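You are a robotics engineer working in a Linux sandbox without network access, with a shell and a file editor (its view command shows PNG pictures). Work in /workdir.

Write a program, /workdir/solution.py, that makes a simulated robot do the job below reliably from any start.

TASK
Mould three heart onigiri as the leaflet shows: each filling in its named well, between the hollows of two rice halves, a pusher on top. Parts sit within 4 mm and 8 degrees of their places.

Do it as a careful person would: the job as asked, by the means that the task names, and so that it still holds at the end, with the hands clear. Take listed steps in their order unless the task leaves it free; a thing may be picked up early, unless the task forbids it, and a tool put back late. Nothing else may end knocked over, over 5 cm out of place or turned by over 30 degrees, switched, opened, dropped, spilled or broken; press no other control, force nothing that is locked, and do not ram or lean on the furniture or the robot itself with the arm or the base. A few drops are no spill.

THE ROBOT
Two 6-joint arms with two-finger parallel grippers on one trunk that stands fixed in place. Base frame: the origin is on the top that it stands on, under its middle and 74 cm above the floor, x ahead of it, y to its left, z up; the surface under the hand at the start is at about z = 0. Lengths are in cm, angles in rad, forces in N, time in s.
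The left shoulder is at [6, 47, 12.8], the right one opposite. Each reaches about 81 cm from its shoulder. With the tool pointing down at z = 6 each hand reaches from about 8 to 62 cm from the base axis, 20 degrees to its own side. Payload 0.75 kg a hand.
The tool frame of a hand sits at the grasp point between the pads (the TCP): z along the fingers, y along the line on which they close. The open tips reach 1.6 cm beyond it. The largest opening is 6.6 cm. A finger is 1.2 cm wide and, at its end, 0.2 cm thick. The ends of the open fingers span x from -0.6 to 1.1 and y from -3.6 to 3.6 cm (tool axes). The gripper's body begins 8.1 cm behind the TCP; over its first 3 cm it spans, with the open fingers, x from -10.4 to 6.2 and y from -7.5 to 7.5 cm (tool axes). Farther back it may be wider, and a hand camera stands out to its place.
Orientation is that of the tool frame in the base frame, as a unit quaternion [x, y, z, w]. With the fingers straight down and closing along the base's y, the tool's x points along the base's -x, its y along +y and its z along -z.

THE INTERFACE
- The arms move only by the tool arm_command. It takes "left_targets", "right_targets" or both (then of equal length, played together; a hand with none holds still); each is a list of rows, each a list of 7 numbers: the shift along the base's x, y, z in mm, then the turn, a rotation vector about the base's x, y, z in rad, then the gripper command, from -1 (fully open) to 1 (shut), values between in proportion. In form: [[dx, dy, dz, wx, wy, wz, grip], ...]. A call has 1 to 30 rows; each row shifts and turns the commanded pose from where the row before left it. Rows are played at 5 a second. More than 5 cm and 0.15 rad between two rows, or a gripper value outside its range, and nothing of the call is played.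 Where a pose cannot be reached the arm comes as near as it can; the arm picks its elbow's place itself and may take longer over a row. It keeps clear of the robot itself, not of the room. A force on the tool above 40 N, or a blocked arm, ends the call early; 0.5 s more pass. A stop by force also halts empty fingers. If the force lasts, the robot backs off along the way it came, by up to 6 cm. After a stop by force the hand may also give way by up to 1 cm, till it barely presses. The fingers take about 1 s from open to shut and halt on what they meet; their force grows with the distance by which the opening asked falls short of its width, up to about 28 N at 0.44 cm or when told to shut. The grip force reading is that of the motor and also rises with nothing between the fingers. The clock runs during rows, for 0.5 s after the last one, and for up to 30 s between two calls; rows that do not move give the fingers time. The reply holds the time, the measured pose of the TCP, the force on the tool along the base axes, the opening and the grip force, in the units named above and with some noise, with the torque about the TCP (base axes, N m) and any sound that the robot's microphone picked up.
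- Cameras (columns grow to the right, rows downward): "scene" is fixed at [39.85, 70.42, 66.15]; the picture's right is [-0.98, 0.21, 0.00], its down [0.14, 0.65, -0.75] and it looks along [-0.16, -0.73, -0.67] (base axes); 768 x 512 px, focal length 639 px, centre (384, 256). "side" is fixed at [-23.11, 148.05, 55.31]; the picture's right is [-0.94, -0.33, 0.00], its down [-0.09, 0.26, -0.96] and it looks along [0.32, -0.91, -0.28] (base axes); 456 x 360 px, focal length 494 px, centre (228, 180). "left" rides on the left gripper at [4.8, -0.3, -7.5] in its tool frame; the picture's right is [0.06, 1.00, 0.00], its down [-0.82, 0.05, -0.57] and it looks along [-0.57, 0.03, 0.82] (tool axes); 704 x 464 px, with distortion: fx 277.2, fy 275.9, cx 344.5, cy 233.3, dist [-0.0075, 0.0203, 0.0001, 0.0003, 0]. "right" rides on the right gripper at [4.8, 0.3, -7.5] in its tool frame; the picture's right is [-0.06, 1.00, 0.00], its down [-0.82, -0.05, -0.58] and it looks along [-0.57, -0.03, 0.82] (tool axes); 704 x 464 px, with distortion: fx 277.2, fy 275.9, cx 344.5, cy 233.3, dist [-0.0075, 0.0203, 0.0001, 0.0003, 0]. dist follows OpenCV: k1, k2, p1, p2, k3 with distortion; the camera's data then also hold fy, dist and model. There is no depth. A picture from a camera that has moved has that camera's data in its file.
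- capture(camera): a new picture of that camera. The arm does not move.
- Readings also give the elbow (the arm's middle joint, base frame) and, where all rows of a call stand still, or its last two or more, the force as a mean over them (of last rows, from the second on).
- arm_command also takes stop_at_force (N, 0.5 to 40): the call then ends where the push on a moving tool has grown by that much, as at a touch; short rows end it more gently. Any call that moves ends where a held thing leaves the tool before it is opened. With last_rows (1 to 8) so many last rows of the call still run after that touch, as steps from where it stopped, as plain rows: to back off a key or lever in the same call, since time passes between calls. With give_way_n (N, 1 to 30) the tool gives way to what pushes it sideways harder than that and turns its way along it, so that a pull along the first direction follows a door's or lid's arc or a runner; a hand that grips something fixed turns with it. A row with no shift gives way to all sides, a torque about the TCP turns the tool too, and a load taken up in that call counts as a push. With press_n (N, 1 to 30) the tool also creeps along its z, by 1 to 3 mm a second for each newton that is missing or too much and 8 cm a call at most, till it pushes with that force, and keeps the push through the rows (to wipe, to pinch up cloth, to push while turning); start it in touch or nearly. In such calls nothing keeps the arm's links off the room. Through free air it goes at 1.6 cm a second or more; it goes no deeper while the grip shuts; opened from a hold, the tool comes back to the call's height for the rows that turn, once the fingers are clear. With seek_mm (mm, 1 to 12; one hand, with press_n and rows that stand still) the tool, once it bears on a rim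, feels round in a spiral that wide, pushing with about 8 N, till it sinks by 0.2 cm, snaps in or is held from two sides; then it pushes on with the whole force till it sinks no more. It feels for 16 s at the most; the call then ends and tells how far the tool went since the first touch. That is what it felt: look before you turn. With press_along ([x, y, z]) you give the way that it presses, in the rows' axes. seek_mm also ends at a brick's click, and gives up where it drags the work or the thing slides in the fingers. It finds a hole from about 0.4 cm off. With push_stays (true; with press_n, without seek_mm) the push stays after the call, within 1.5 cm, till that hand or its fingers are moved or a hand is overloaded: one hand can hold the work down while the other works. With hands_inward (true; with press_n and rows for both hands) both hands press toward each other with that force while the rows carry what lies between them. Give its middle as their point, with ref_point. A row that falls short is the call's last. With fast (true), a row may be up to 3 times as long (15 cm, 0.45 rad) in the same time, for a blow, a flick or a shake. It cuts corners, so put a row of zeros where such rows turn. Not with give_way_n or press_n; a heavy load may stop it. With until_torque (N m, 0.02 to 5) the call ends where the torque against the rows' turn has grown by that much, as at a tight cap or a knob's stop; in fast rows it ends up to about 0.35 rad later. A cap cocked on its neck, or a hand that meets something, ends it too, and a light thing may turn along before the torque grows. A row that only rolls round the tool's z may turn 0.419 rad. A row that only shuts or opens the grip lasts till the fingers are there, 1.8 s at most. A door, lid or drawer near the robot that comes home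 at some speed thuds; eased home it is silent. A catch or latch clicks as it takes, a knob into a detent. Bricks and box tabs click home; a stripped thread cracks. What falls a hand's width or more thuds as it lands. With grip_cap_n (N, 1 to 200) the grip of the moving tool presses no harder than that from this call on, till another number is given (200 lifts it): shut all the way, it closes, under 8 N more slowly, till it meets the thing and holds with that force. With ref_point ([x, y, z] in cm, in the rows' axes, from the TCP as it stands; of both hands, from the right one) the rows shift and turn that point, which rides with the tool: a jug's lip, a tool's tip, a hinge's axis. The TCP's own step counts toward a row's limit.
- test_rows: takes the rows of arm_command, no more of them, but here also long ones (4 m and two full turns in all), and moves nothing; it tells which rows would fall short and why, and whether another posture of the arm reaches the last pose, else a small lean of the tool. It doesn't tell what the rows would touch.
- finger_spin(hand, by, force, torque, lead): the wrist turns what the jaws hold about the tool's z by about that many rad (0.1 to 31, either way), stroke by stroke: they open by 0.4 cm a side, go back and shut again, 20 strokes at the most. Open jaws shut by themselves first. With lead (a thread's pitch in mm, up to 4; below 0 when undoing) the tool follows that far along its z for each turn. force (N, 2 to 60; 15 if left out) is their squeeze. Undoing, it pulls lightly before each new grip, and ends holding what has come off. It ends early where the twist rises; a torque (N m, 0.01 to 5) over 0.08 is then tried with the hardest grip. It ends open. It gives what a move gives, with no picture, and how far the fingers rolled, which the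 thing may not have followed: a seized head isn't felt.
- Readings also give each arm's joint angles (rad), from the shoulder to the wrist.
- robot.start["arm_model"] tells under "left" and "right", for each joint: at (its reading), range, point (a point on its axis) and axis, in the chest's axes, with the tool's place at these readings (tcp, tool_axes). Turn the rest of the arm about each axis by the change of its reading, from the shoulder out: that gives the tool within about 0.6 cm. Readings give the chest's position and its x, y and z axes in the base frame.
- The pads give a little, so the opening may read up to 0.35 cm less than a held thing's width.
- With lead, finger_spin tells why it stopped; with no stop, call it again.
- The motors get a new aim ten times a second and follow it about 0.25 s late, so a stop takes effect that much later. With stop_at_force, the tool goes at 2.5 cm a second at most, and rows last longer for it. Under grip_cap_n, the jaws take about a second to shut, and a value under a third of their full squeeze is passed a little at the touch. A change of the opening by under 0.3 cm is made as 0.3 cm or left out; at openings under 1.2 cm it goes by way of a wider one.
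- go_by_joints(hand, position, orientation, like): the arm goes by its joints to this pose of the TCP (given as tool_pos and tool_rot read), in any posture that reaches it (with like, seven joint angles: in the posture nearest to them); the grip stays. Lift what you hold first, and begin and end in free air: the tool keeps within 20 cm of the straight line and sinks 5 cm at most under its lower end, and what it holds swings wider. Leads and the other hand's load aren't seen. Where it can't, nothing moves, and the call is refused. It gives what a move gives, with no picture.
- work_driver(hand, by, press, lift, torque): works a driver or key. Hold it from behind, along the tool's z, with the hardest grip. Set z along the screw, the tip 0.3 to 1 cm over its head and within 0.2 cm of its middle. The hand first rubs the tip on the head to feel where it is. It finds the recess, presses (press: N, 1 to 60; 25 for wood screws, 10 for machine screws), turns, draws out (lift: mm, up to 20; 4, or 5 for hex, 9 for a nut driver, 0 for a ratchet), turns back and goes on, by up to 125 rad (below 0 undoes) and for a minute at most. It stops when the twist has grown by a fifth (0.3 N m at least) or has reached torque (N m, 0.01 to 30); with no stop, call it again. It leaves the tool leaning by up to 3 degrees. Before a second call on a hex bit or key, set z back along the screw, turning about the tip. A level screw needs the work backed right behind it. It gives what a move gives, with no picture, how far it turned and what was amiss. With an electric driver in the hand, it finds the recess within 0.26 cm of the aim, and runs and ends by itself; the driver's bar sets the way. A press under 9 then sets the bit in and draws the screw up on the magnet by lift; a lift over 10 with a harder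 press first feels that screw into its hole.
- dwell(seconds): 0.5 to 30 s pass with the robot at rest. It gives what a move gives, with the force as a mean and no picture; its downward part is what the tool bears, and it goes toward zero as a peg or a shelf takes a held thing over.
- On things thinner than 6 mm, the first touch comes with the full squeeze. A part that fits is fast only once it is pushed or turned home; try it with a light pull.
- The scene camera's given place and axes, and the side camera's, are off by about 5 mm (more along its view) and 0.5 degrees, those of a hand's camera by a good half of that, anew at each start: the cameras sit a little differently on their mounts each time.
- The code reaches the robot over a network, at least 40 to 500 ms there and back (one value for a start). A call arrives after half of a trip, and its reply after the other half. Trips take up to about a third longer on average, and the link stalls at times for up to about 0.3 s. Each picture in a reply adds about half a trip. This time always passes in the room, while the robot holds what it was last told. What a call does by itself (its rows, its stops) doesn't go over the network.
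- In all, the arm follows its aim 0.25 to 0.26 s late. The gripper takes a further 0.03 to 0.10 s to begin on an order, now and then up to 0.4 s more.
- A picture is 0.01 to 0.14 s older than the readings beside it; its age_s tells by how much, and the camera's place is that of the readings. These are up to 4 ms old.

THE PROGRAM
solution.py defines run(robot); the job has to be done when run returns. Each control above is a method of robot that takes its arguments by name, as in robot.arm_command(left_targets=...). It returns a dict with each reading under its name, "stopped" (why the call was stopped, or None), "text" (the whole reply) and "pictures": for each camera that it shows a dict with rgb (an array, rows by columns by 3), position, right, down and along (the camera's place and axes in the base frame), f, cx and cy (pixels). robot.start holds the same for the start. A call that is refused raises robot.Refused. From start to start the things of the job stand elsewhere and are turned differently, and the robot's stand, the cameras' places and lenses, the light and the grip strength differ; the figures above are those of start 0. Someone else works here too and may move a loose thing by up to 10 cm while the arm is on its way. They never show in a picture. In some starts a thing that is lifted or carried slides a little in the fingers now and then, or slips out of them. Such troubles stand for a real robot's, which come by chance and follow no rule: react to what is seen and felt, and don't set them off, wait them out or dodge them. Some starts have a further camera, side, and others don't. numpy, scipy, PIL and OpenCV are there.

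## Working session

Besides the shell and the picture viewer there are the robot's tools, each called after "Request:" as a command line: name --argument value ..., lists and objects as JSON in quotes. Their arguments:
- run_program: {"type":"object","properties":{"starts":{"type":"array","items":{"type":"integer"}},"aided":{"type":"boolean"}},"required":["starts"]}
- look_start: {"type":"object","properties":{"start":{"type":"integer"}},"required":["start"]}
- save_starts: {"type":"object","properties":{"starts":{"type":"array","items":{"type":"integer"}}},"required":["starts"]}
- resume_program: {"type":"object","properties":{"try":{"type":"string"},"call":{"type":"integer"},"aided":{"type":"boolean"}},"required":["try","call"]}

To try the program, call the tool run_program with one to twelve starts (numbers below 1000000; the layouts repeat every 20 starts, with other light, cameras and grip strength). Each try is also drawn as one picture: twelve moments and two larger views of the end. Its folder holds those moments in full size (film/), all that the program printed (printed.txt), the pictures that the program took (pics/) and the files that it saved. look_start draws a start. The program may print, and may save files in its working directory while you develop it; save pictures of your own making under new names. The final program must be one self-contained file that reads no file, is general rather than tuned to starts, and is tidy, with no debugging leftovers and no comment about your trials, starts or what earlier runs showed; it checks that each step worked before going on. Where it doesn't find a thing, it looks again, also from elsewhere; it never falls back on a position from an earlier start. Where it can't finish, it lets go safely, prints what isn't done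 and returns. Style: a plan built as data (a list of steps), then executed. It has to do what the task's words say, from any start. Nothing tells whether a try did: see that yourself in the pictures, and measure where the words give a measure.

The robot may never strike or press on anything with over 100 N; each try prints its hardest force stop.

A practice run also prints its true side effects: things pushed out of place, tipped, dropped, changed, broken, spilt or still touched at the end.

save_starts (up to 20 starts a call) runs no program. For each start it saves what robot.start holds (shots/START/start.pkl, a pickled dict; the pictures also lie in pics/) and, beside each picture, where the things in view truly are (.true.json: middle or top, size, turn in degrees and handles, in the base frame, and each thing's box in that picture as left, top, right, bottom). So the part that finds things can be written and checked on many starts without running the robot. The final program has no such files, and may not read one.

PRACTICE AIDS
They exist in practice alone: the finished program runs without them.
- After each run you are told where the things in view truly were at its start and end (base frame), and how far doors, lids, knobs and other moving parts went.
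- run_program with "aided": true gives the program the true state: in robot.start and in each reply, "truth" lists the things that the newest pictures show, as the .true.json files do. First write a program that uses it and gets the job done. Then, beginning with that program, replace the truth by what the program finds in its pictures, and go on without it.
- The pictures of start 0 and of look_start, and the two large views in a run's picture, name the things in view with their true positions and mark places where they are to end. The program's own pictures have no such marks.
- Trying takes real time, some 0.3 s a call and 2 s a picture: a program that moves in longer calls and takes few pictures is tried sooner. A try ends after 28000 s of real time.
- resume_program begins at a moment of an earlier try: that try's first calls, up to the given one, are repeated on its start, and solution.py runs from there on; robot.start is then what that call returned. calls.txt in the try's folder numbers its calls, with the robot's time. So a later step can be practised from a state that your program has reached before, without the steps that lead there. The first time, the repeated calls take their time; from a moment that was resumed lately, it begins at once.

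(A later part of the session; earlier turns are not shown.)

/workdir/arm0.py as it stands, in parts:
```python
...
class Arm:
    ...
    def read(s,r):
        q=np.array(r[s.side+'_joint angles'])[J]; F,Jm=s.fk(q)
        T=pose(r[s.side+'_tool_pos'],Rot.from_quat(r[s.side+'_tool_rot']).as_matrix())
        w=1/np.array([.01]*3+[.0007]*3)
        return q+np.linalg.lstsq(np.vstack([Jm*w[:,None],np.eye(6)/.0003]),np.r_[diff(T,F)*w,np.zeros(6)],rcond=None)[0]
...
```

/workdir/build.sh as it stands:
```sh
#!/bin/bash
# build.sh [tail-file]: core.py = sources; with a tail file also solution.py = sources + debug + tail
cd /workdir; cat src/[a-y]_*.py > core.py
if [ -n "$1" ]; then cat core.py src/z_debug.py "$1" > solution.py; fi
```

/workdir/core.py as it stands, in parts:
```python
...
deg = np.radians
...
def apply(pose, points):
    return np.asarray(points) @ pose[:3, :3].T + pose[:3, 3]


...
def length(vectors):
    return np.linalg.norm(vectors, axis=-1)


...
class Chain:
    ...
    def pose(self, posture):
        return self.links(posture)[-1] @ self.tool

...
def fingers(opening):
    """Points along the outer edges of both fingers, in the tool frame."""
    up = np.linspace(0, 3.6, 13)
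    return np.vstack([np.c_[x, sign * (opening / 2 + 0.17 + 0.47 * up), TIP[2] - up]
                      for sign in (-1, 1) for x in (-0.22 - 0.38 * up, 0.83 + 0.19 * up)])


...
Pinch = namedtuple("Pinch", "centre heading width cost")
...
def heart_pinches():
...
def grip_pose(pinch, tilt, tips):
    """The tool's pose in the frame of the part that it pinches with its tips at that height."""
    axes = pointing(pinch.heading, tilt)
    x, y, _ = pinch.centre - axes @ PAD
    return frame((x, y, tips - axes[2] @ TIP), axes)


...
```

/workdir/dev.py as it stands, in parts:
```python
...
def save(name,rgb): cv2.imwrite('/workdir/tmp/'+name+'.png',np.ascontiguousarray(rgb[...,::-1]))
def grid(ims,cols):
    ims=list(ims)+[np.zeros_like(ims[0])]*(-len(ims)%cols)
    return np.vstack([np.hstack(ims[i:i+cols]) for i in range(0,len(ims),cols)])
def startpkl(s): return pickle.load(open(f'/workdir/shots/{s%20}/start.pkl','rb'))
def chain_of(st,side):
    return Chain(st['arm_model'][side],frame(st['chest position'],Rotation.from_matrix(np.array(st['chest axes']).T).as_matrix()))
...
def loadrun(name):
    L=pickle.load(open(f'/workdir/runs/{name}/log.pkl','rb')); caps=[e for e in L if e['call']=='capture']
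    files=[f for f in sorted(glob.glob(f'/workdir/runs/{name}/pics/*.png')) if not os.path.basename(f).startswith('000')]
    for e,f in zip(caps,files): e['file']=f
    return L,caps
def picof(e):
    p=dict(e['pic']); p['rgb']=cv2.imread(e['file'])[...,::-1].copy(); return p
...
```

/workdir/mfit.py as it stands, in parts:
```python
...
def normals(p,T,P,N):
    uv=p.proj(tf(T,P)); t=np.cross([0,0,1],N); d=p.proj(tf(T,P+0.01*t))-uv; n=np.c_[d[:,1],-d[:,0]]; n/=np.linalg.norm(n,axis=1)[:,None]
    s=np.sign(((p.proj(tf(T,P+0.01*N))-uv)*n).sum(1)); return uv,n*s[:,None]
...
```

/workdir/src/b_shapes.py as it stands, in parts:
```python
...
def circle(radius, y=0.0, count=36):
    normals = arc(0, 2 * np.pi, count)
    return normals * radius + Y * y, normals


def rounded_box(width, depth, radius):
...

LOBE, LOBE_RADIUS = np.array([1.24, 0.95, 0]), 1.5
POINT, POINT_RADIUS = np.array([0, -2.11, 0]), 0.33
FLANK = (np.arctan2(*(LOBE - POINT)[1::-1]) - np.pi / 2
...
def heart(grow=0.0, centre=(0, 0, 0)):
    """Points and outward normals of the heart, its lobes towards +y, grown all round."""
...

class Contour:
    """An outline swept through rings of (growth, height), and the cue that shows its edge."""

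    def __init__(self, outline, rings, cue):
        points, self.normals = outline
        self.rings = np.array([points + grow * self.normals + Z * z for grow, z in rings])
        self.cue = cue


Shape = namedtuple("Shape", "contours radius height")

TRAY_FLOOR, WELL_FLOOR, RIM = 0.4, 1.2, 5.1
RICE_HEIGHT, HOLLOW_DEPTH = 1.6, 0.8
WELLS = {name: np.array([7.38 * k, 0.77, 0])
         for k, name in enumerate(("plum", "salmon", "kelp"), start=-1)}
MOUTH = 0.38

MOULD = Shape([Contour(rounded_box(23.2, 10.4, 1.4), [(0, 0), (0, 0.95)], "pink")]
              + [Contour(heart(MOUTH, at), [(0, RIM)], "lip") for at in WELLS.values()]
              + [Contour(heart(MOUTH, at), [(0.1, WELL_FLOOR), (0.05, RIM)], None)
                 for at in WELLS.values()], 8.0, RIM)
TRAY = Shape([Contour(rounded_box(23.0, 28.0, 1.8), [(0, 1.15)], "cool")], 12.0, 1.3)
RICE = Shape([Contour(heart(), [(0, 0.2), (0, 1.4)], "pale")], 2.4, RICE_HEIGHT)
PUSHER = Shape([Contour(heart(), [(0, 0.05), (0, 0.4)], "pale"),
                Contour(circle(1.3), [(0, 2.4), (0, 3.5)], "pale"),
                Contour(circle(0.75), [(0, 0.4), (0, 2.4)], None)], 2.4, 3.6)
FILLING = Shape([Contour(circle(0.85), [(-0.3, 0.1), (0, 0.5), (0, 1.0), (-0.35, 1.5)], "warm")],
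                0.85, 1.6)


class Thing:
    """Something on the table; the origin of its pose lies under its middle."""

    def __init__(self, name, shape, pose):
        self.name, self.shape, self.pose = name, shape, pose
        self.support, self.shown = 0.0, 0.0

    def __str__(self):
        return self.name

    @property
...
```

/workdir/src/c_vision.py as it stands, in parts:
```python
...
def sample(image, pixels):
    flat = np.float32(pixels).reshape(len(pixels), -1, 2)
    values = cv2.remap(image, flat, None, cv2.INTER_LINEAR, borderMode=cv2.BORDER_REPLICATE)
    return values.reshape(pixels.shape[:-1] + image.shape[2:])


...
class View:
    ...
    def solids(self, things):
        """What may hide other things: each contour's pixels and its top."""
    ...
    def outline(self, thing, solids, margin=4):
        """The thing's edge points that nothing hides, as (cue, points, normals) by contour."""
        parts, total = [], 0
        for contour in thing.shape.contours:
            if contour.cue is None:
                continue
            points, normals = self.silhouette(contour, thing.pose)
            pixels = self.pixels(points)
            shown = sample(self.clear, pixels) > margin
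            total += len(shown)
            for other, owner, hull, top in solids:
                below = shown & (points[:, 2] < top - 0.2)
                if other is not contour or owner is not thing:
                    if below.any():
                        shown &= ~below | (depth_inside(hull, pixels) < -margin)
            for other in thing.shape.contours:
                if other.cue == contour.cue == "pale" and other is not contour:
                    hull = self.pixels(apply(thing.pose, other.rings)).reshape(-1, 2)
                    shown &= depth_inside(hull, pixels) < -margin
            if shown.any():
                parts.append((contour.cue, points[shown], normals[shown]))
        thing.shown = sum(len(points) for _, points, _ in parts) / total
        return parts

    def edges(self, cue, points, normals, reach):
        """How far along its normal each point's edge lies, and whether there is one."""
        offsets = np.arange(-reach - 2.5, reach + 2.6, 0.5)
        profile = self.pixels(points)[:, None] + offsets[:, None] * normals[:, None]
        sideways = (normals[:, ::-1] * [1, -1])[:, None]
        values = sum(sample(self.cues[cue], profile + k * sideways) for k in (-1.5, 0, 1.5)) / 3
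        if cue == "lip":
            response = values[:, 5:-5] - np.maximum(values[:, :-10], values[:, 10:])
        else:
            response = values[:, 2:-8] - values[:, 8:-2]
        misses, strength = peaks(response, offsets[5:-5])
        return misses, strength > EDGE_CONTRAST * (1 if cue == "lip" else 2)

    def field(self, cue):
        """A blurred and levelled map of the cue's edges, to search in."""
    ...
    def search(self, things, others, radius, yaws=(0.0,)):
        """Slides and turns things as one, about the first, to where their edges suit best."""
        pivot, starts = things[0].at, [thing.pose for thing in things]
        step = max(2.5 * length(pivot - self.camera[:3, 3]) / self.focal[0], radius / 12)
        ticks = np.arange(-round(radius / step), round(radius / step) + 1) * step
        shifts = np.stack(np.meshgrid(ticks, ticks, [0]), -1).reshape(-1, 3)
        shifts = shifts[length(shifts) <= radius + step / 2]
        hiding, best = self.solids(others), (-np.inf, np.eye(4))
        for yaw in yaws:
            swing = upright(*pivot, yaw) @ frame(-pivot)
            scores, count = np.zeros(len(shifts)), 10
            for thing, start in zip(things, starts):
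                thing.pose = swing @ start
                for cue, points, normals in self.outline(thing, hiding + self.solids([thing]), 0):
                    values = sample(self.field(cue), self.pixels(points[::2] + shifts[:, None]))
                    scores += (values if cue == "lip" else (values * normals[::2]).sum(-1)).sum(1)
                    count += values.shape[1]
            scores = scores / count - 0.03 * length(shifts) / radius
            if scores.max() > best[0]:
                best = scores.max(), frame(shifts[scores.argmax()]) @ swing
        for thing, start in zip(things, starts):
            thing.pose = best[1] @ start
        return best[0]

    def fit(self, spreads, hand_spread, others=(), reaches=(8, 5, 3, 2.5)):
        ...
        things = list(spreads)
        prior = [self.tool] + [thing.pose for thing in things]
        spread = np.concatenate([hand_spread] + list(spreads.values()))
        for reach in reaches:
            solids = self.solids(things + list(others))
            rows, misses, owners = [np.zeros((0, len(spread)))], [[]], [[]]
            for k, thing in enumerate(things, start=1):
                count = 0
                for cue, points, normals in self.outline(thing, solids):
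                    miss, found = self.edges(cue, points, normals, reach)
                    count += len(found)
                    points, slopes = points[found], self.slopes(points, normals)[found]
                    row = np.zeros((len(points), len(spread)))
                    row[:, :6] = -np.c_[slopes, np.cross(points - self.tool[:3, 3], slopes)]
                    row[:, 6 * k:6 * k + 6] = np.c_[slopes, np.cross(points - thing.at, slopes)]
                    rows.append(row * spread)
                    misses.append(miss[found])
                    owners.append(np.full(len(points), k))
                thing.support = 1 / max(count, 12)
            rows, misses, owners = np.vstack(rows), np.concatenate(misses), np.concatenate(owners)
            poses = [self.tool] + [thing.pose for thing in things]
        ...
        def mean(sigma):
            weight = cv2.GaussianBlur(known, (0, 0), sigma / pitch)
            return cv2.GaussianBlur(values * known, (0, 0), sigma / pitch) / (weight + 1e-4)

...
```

View /workdir/tmp/v.png

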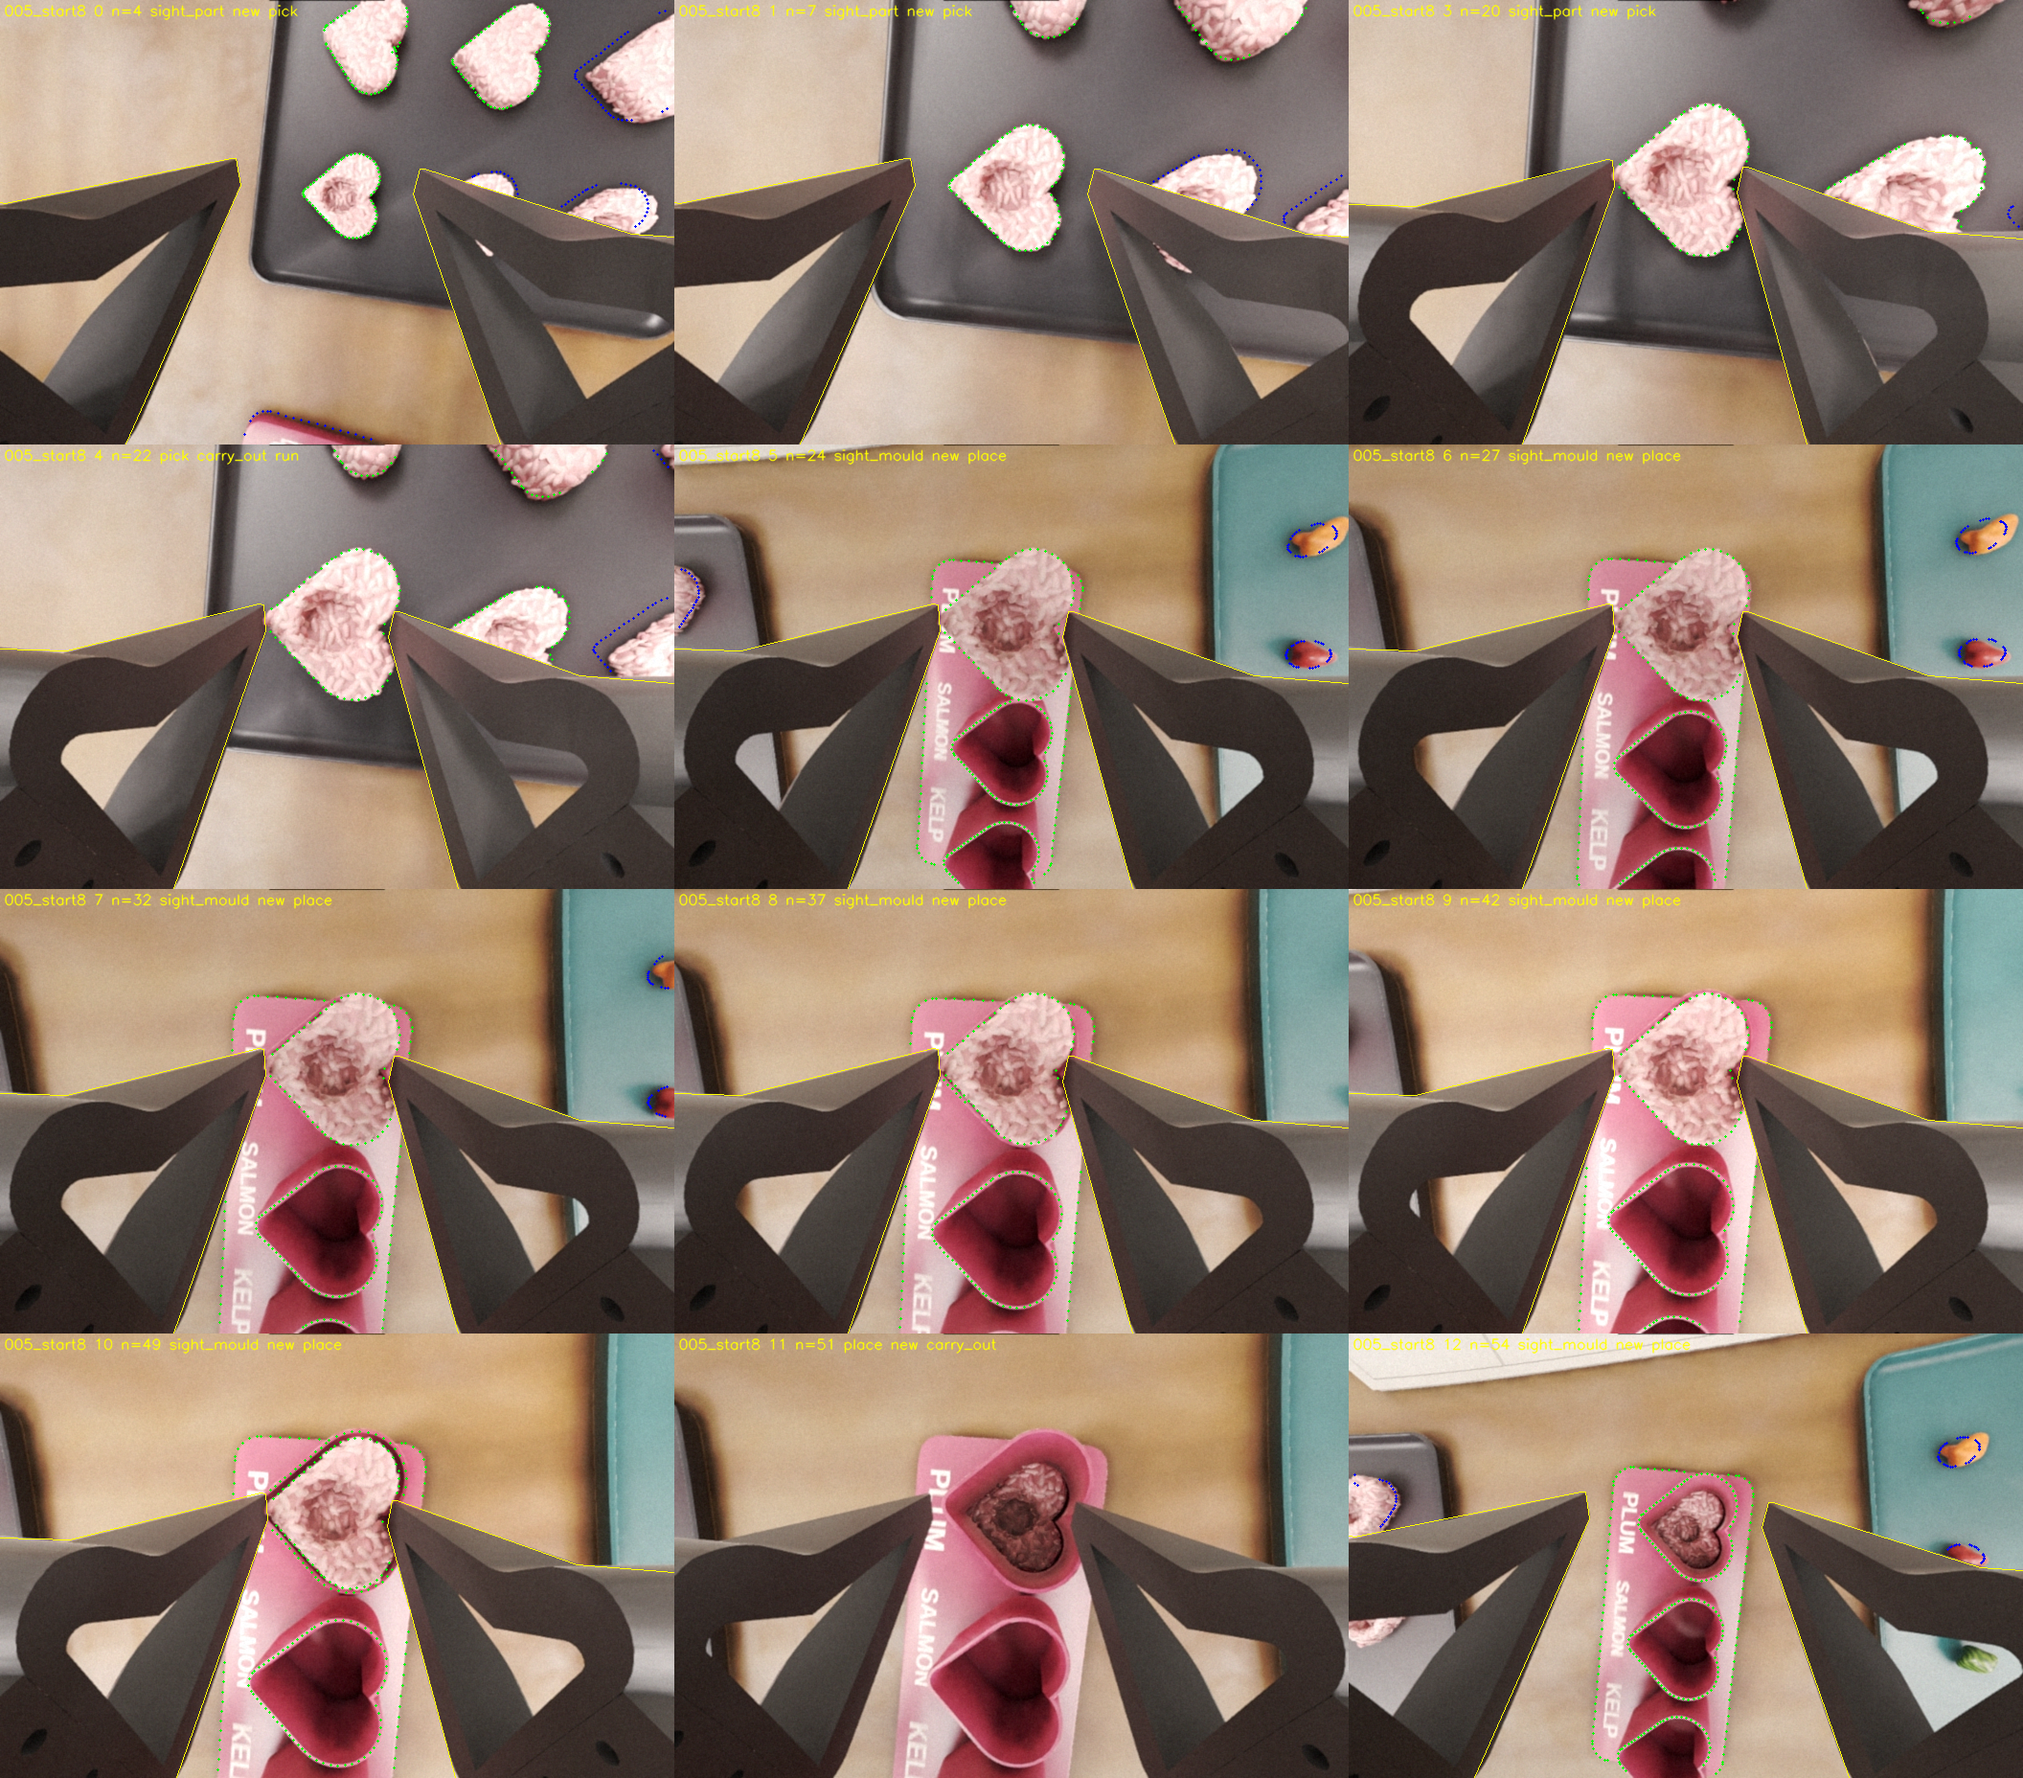

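```bash
cd /workdir && python3 - <<'EOF'
import re
p='src/b_shapes.py'; s=open(p).read()
s=s.replace("LOBE, LOBE_RADIUS = np.array([1.24, 0.95, 0]), 1.5\nPOINT, POINT_RADIUS = np.array([0, -2.11, 0]), 0.33",
"LOBE, LOBE_RADIUS = np.array([1.25, 0.96, 0]), 1.44\nPOINT, POINT_RADIUS = np.array([0, -2.1, 0]), 0.3")
i=s.index("class Contour:")
s=s[:i]+'''class Contour:
    """An outline swept through rings of (growth, height), with the cue that shows its edge."""

    def __init__(self, outline, rings, cue=None, roughness=0.02):
        points, self.normals = outline
        self.rings = np.array([points + grow * self.normals + Z * z for grow, z in rings])
        self.cue, self.roughness = cue, roughness


Shape = namedtuple("Shape", "kind contours radius height")

TRAY_FLOOR, WELL_FLOOR, RIM = 0.4, 1.0, 5.1
RICE_HEIGHT, HOLLOW_DEPTH = 1.6, 0.8
LIP, MOUTH = 0.43, 0.3
WELLS = {name: np.array([7.39 * k, 0.745, 0])
         for k, name in enumerate(("plum", "salmon", "kelp"), start=-1)}

MOULD = Shape("mould",
              [Contour(rounded_box(23.16, 10.35, 1.4), [(0, 0), (0, WELL_FLOOR)], "pink")]
              + [Contour(heart(LIP, at), [(0, RIM)], "lip") for at in WELLS.values()]
              + [Contour(heart(LIP, at), [(0.1, WELL_FLOOR), (0.05, RIM)]) for at in WELLS.values()],
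              8.0, RIM)
TRAY = Shape("tray", [Contour(rounded_box(23, 28, 1.8), [(0, 1.15)], "cool", 0.08)], 12.0, 1.3)
RICE = Shape("rice", [Contour(heart(), [(0, 0.2), (0, 1.33)], "pale", 0.05)], 2.4, RICE_HEIGHT)
PUSHER = Shape("pusher", [Contour(heart(0.01), [(0, 0.05), (0, 0.46)], "pale"),
                          Contour(circle(1.17, 0.04), [(0, 2.45), (0, 3.42)], "pale"),
                          Contour(circle(0.75), [(0, 0.4), (0, 2.4)])], 2.4, 3.6)
FILLING = Shape("filling", [Contour(circle(0.85), [(-0.3, 0.1), (0, 0.5), (0, 1), (-0.35, 1.45)],
                                    "warm", 0.14)], 0.85, 1.6)


class Thing:
    """Something on the table; the origin of its pose lies under its middle.

    `shown` is the share of its outline that was in view when it was last looked for, and
    `support` the share of that at which the picture had an edge.
    """

    def __init__(self, name, shape, pose):
        self.name, self.shape, self.pose = name, shape, pose
        self.shown, self.support = 0.0, 0.0

    def __str__(self):
        return self.name

    @property
    def at(self):
        return self.pose[:3, 3]
'''
open(p,'w').write(s)

p='src/c_vision.py'; s=open(p).read()
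s=s.replace('''as (cue, points, normals) by contour."""''','''as (contour, points, normals)."""''')
s=s.replace("parts.append((contour.cue, points[shown], normals[shown]))","parts.append((contour, points[shown], normals[shown]))")
s=s.replace('''                for cue, points, normals in self.outline(thing, hiding + self.solids([thing]), 0):
                    values = sample(self.field(cue), self.pixels(points[::2] + shifts[:, None]))
                    scores += (values if cue == "lip" else (values * normals[::2]).sum(-1)).sum(1)
''','''                for contour, points, normals in self.outline(thing, hiding + self.solids([thing])):
                    pixels = self.pixels(points[::2] + shifts[:, None])
                    values = sample(self.field(contour.cue), pixels)
                    scores += (values if values.ndim == 2 else (values * normals[::2]).sum(2)).sum(1)
''')
s=s.replace('''                for cue, points, normals in self.outline(thing, solids):
                    miss, found = self.edges(cue, points, normals, reach)
                    count += len(found)
                    points, slopes = points[found], self.slopes(points, normals)[found]
''','''                for contour, points, normals in self.outline(thing, solids):
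                    slopes = self.slopes(points, normals)
                    noise = np.hypot(1, contour.roughness * length(slopes).mean())
                    miss, found = self.edges(contour.cue, points, normals, max(reach, 2.5 * noise))
                    count += len(found)
                    points, slopes, miss = points[found], slopes[found] / noise, miss / noise
''')
s=s.replace("offsets = np.arange(-reach - 2.5, reach + 2.6, 0.5)","offsets = np.arange(-int(2 * reach) - 5, int(2 * reach) + 6) / 2")
open(p,'w').write(s)
EOF
./build.sh; python3 -c "
from dev import *
print([ (p.centre,np.degrees(p.heading),p.width) for p in heart_pinches()])
st=startpkl(0)
for side in ('left','right'):
    c=chain_of(st,side); print(c.limits, c.shoulder, c.wrist_in_tool, length(c.shoulder-c.elbow), length(c.wrist-c.elbow))
"; cat tmp/lagfit.py
```

```text
[(array([-0.57,  0.34,  0.  ]), np.float64(47.60546863295976), np.float64(4.726299241230854)), (array([-0.57,  0.34,  0.  ]), np.float64(-132.39453136704023), np.float64(4.726299241230854)), (array([0.57, 0.34, 0.  ]), np.float64(132.39453136704023), np.float64(4.726299241230854)), (array([0.57, 0.34, 0.  ]), np.float64(-47.60546863295976), np.float64(4.726299241230854)), (array([0., 0., 0.]), np.float64(0.0), 4.7), (array([0., 0., 0.]), np.float64(180.0), 4.7)]
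[[-3.05 -1.82  0.03 -3.05 -1.83 -3.05]
 [ 3.05  1.22  3.11  3.05  2.2   3.05]] [ 5.98 47.   12.8 ] [ -0.01  -0.   -19.97] 30.59026969479021 30.00594274472975
[[-3.05 -1.82  0.03 -3.05 -1.83 -3.05]
 [ 3.05  1.22  3.11  3.05  2.2   3.05]] [  6.02 -47.    12.8 ] [ -0.01   0.   -19.97] 30.589620788757752 30.003728101687628
from dev import *
import sys
def lagfit(name,side,plot=False):
    L,caps=loadrun(name); s=int(name.split('start')[1]); 
    c=chain_of(startpkl(s),side)
    E=[e for e in L if 'miss' in e and e['side']==side]
    n=np.array([e['n'] for e in E]); q=np.array([e['posture'] for e in E]); aim=np.array([e['aim'] for e in E]); way=np.array([e['way'] for e in E])
    slid=np.r_[np.zeros((1,6),bool),(np.diff(q,axis=0)*way[1:]>0.0035)]
    for variant in ('tool','base','both','tool+sag'):
        A=[];b=[];J=[]
        for k in range(len(E)):
            Ji=np.linalg.inv(c.jacobian(aim[k])); R=c.pose(aim[k])[:3,:3]
            cols=[Ji[:,:3]]
            if variant!='base': cols.append(Ji[:,3:]@R)
            if variant in('base','both'): cols.append(Ji[:,3:])
            if variant=='both': cols.append(Ji[:,:3]@R)
            cols.append(np.diag(-way[k]/2))
            if variant=='tool+sag': cols.append(np.eye(6)[:,[1,2,4]])
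            M=np.hstack(cols)
            for j in range(6):
                if slid[k,j]: A.append(M[j]); b.append((q-aim)[k,j]); J.append((j,n[k],way[k,j]))
        A=np.array(A);b=np.array(b);J=np.array(J); x=np.linalg.lstsq(A,b,rcond=None)[0]; r=b-A@x
        print(name,side,variant,'t',x[:3],(x[3:]*1e3).round(0),'res',np.array([r[J[:,0]==j].std()*1e3 for j in range(6)]).round(1))
    if plot: plots([(f'joint {j} residual',[(J[(J[:,0]==j)&(J[:,2]==s),1],r[(J[:,0]==j)&(J[:,2]==s)]*1e3) for s in (1,-1)]) for j in range(6)])
    print(startpkl(s)[side+'_tool_pos'],startpkl(s)[side+'_tool_rot'])
if __name__=='__main__':
    lagfit('005_start8','left',True); lagfit('005_start0','left'); lagfit('005_start8','right')
```

```bash
cd /workdir && python3 - <<'EOF'
from dev import *
def rel(grip,width,seat,grow):
    points = apply(grip, fingers(width))
    wall, outward = heart(grow)
    nearest = length(points[:, None, :2] - wall[:, :2]).argmin(1)
    inside = ((wall[nearest] - points) * outward[nearest]).sum(1) > 0
    return max(seat, (np.where(inside, WELL_FLOOR + RICE_HEIGHT, RIM) + 0.15 - points[:, 2]).max())
for tips in (0.6,0.8):
  print('tips',tips)
  for tilt in (0,10,20,30,40):
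    print(tilt,np.array([rel(grip_pose(Pinch(np.zeros(3),deg(h),1.7,0),deg(tilt),tips),2.15,1.8,0.08) for h in range(-90,91,15)]))
EOF
python3 - <<'EOF'
import sys; sys.path.insert(0,'/workdir')
from dev import *
L,caps=loadrun('005_start8')
ims=[]
for i,crop in ((11,(0,260,220,480)),(24,(0,260,220,480)),(41,(60,260,250,450)),(42,(60,260,250,450)),(43,(60,260,250,450)),(44,(60,260,250,450))):
    im=picof(caps[i])['rgb'][crop[0]:crop[1],crop[2]:crop[3]]
    ims.append(cv2.resize(im,(620,620),interpolation=cv2.INTER_CUBIC))
save('v',grid(ims,3))
EOF
```

```text
tips 0.6
0 [3.45 3.75 3.75 3.45 3.75 3.75 3.45 3.75 3.75 3.45 3.45 3.75 3.45]
10 [2.94 3.25 3.25 3.55 3.82 3.82 3.55 3.27 3.25 3.27 3.82 3.82 3.82]
20 [2.71 3.09 3.09 3.68 3.92 3.92 3.92 3.68 3.19 3.44 3.92 3.92 3.92]
30 [3.03 3.23 3.43 3.84 4.04 4.04 4.04 3.84 3.64 3.64 4.04 4.04 4.04]
40 [3.4  3.55 3.71 4.02 4.18 4.18 4.18 4.02 3.87 3.87 4.18 4.18 4.18]
tips 0.8
0 [3.25 3.55 3.55 3.25 3.55 3.55 3.25 3.55 3.55 3.25 3.25 3.55 3.25]
10 [2.74 3.05 3.05 3.35 3.62 3.62 3.35 3.07 3.05 3.07 3.62 3.62 3.62]
20 [2.51 2.89 2.89 3.48 3.72 3.72 3.72 3.48 2.99 3.24 3.72 3.72 3.72]
30 [2.83 3.03 3.23 3.64 3.84 3.84 3.84 3.64 3.44 3.44 3.84 3.84 3.84]
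40 [3.2  3.35 3.51 3.82 3.98 3.98 3.98 3.82 3.67 3.67 3.98 3.98 3.98]
```

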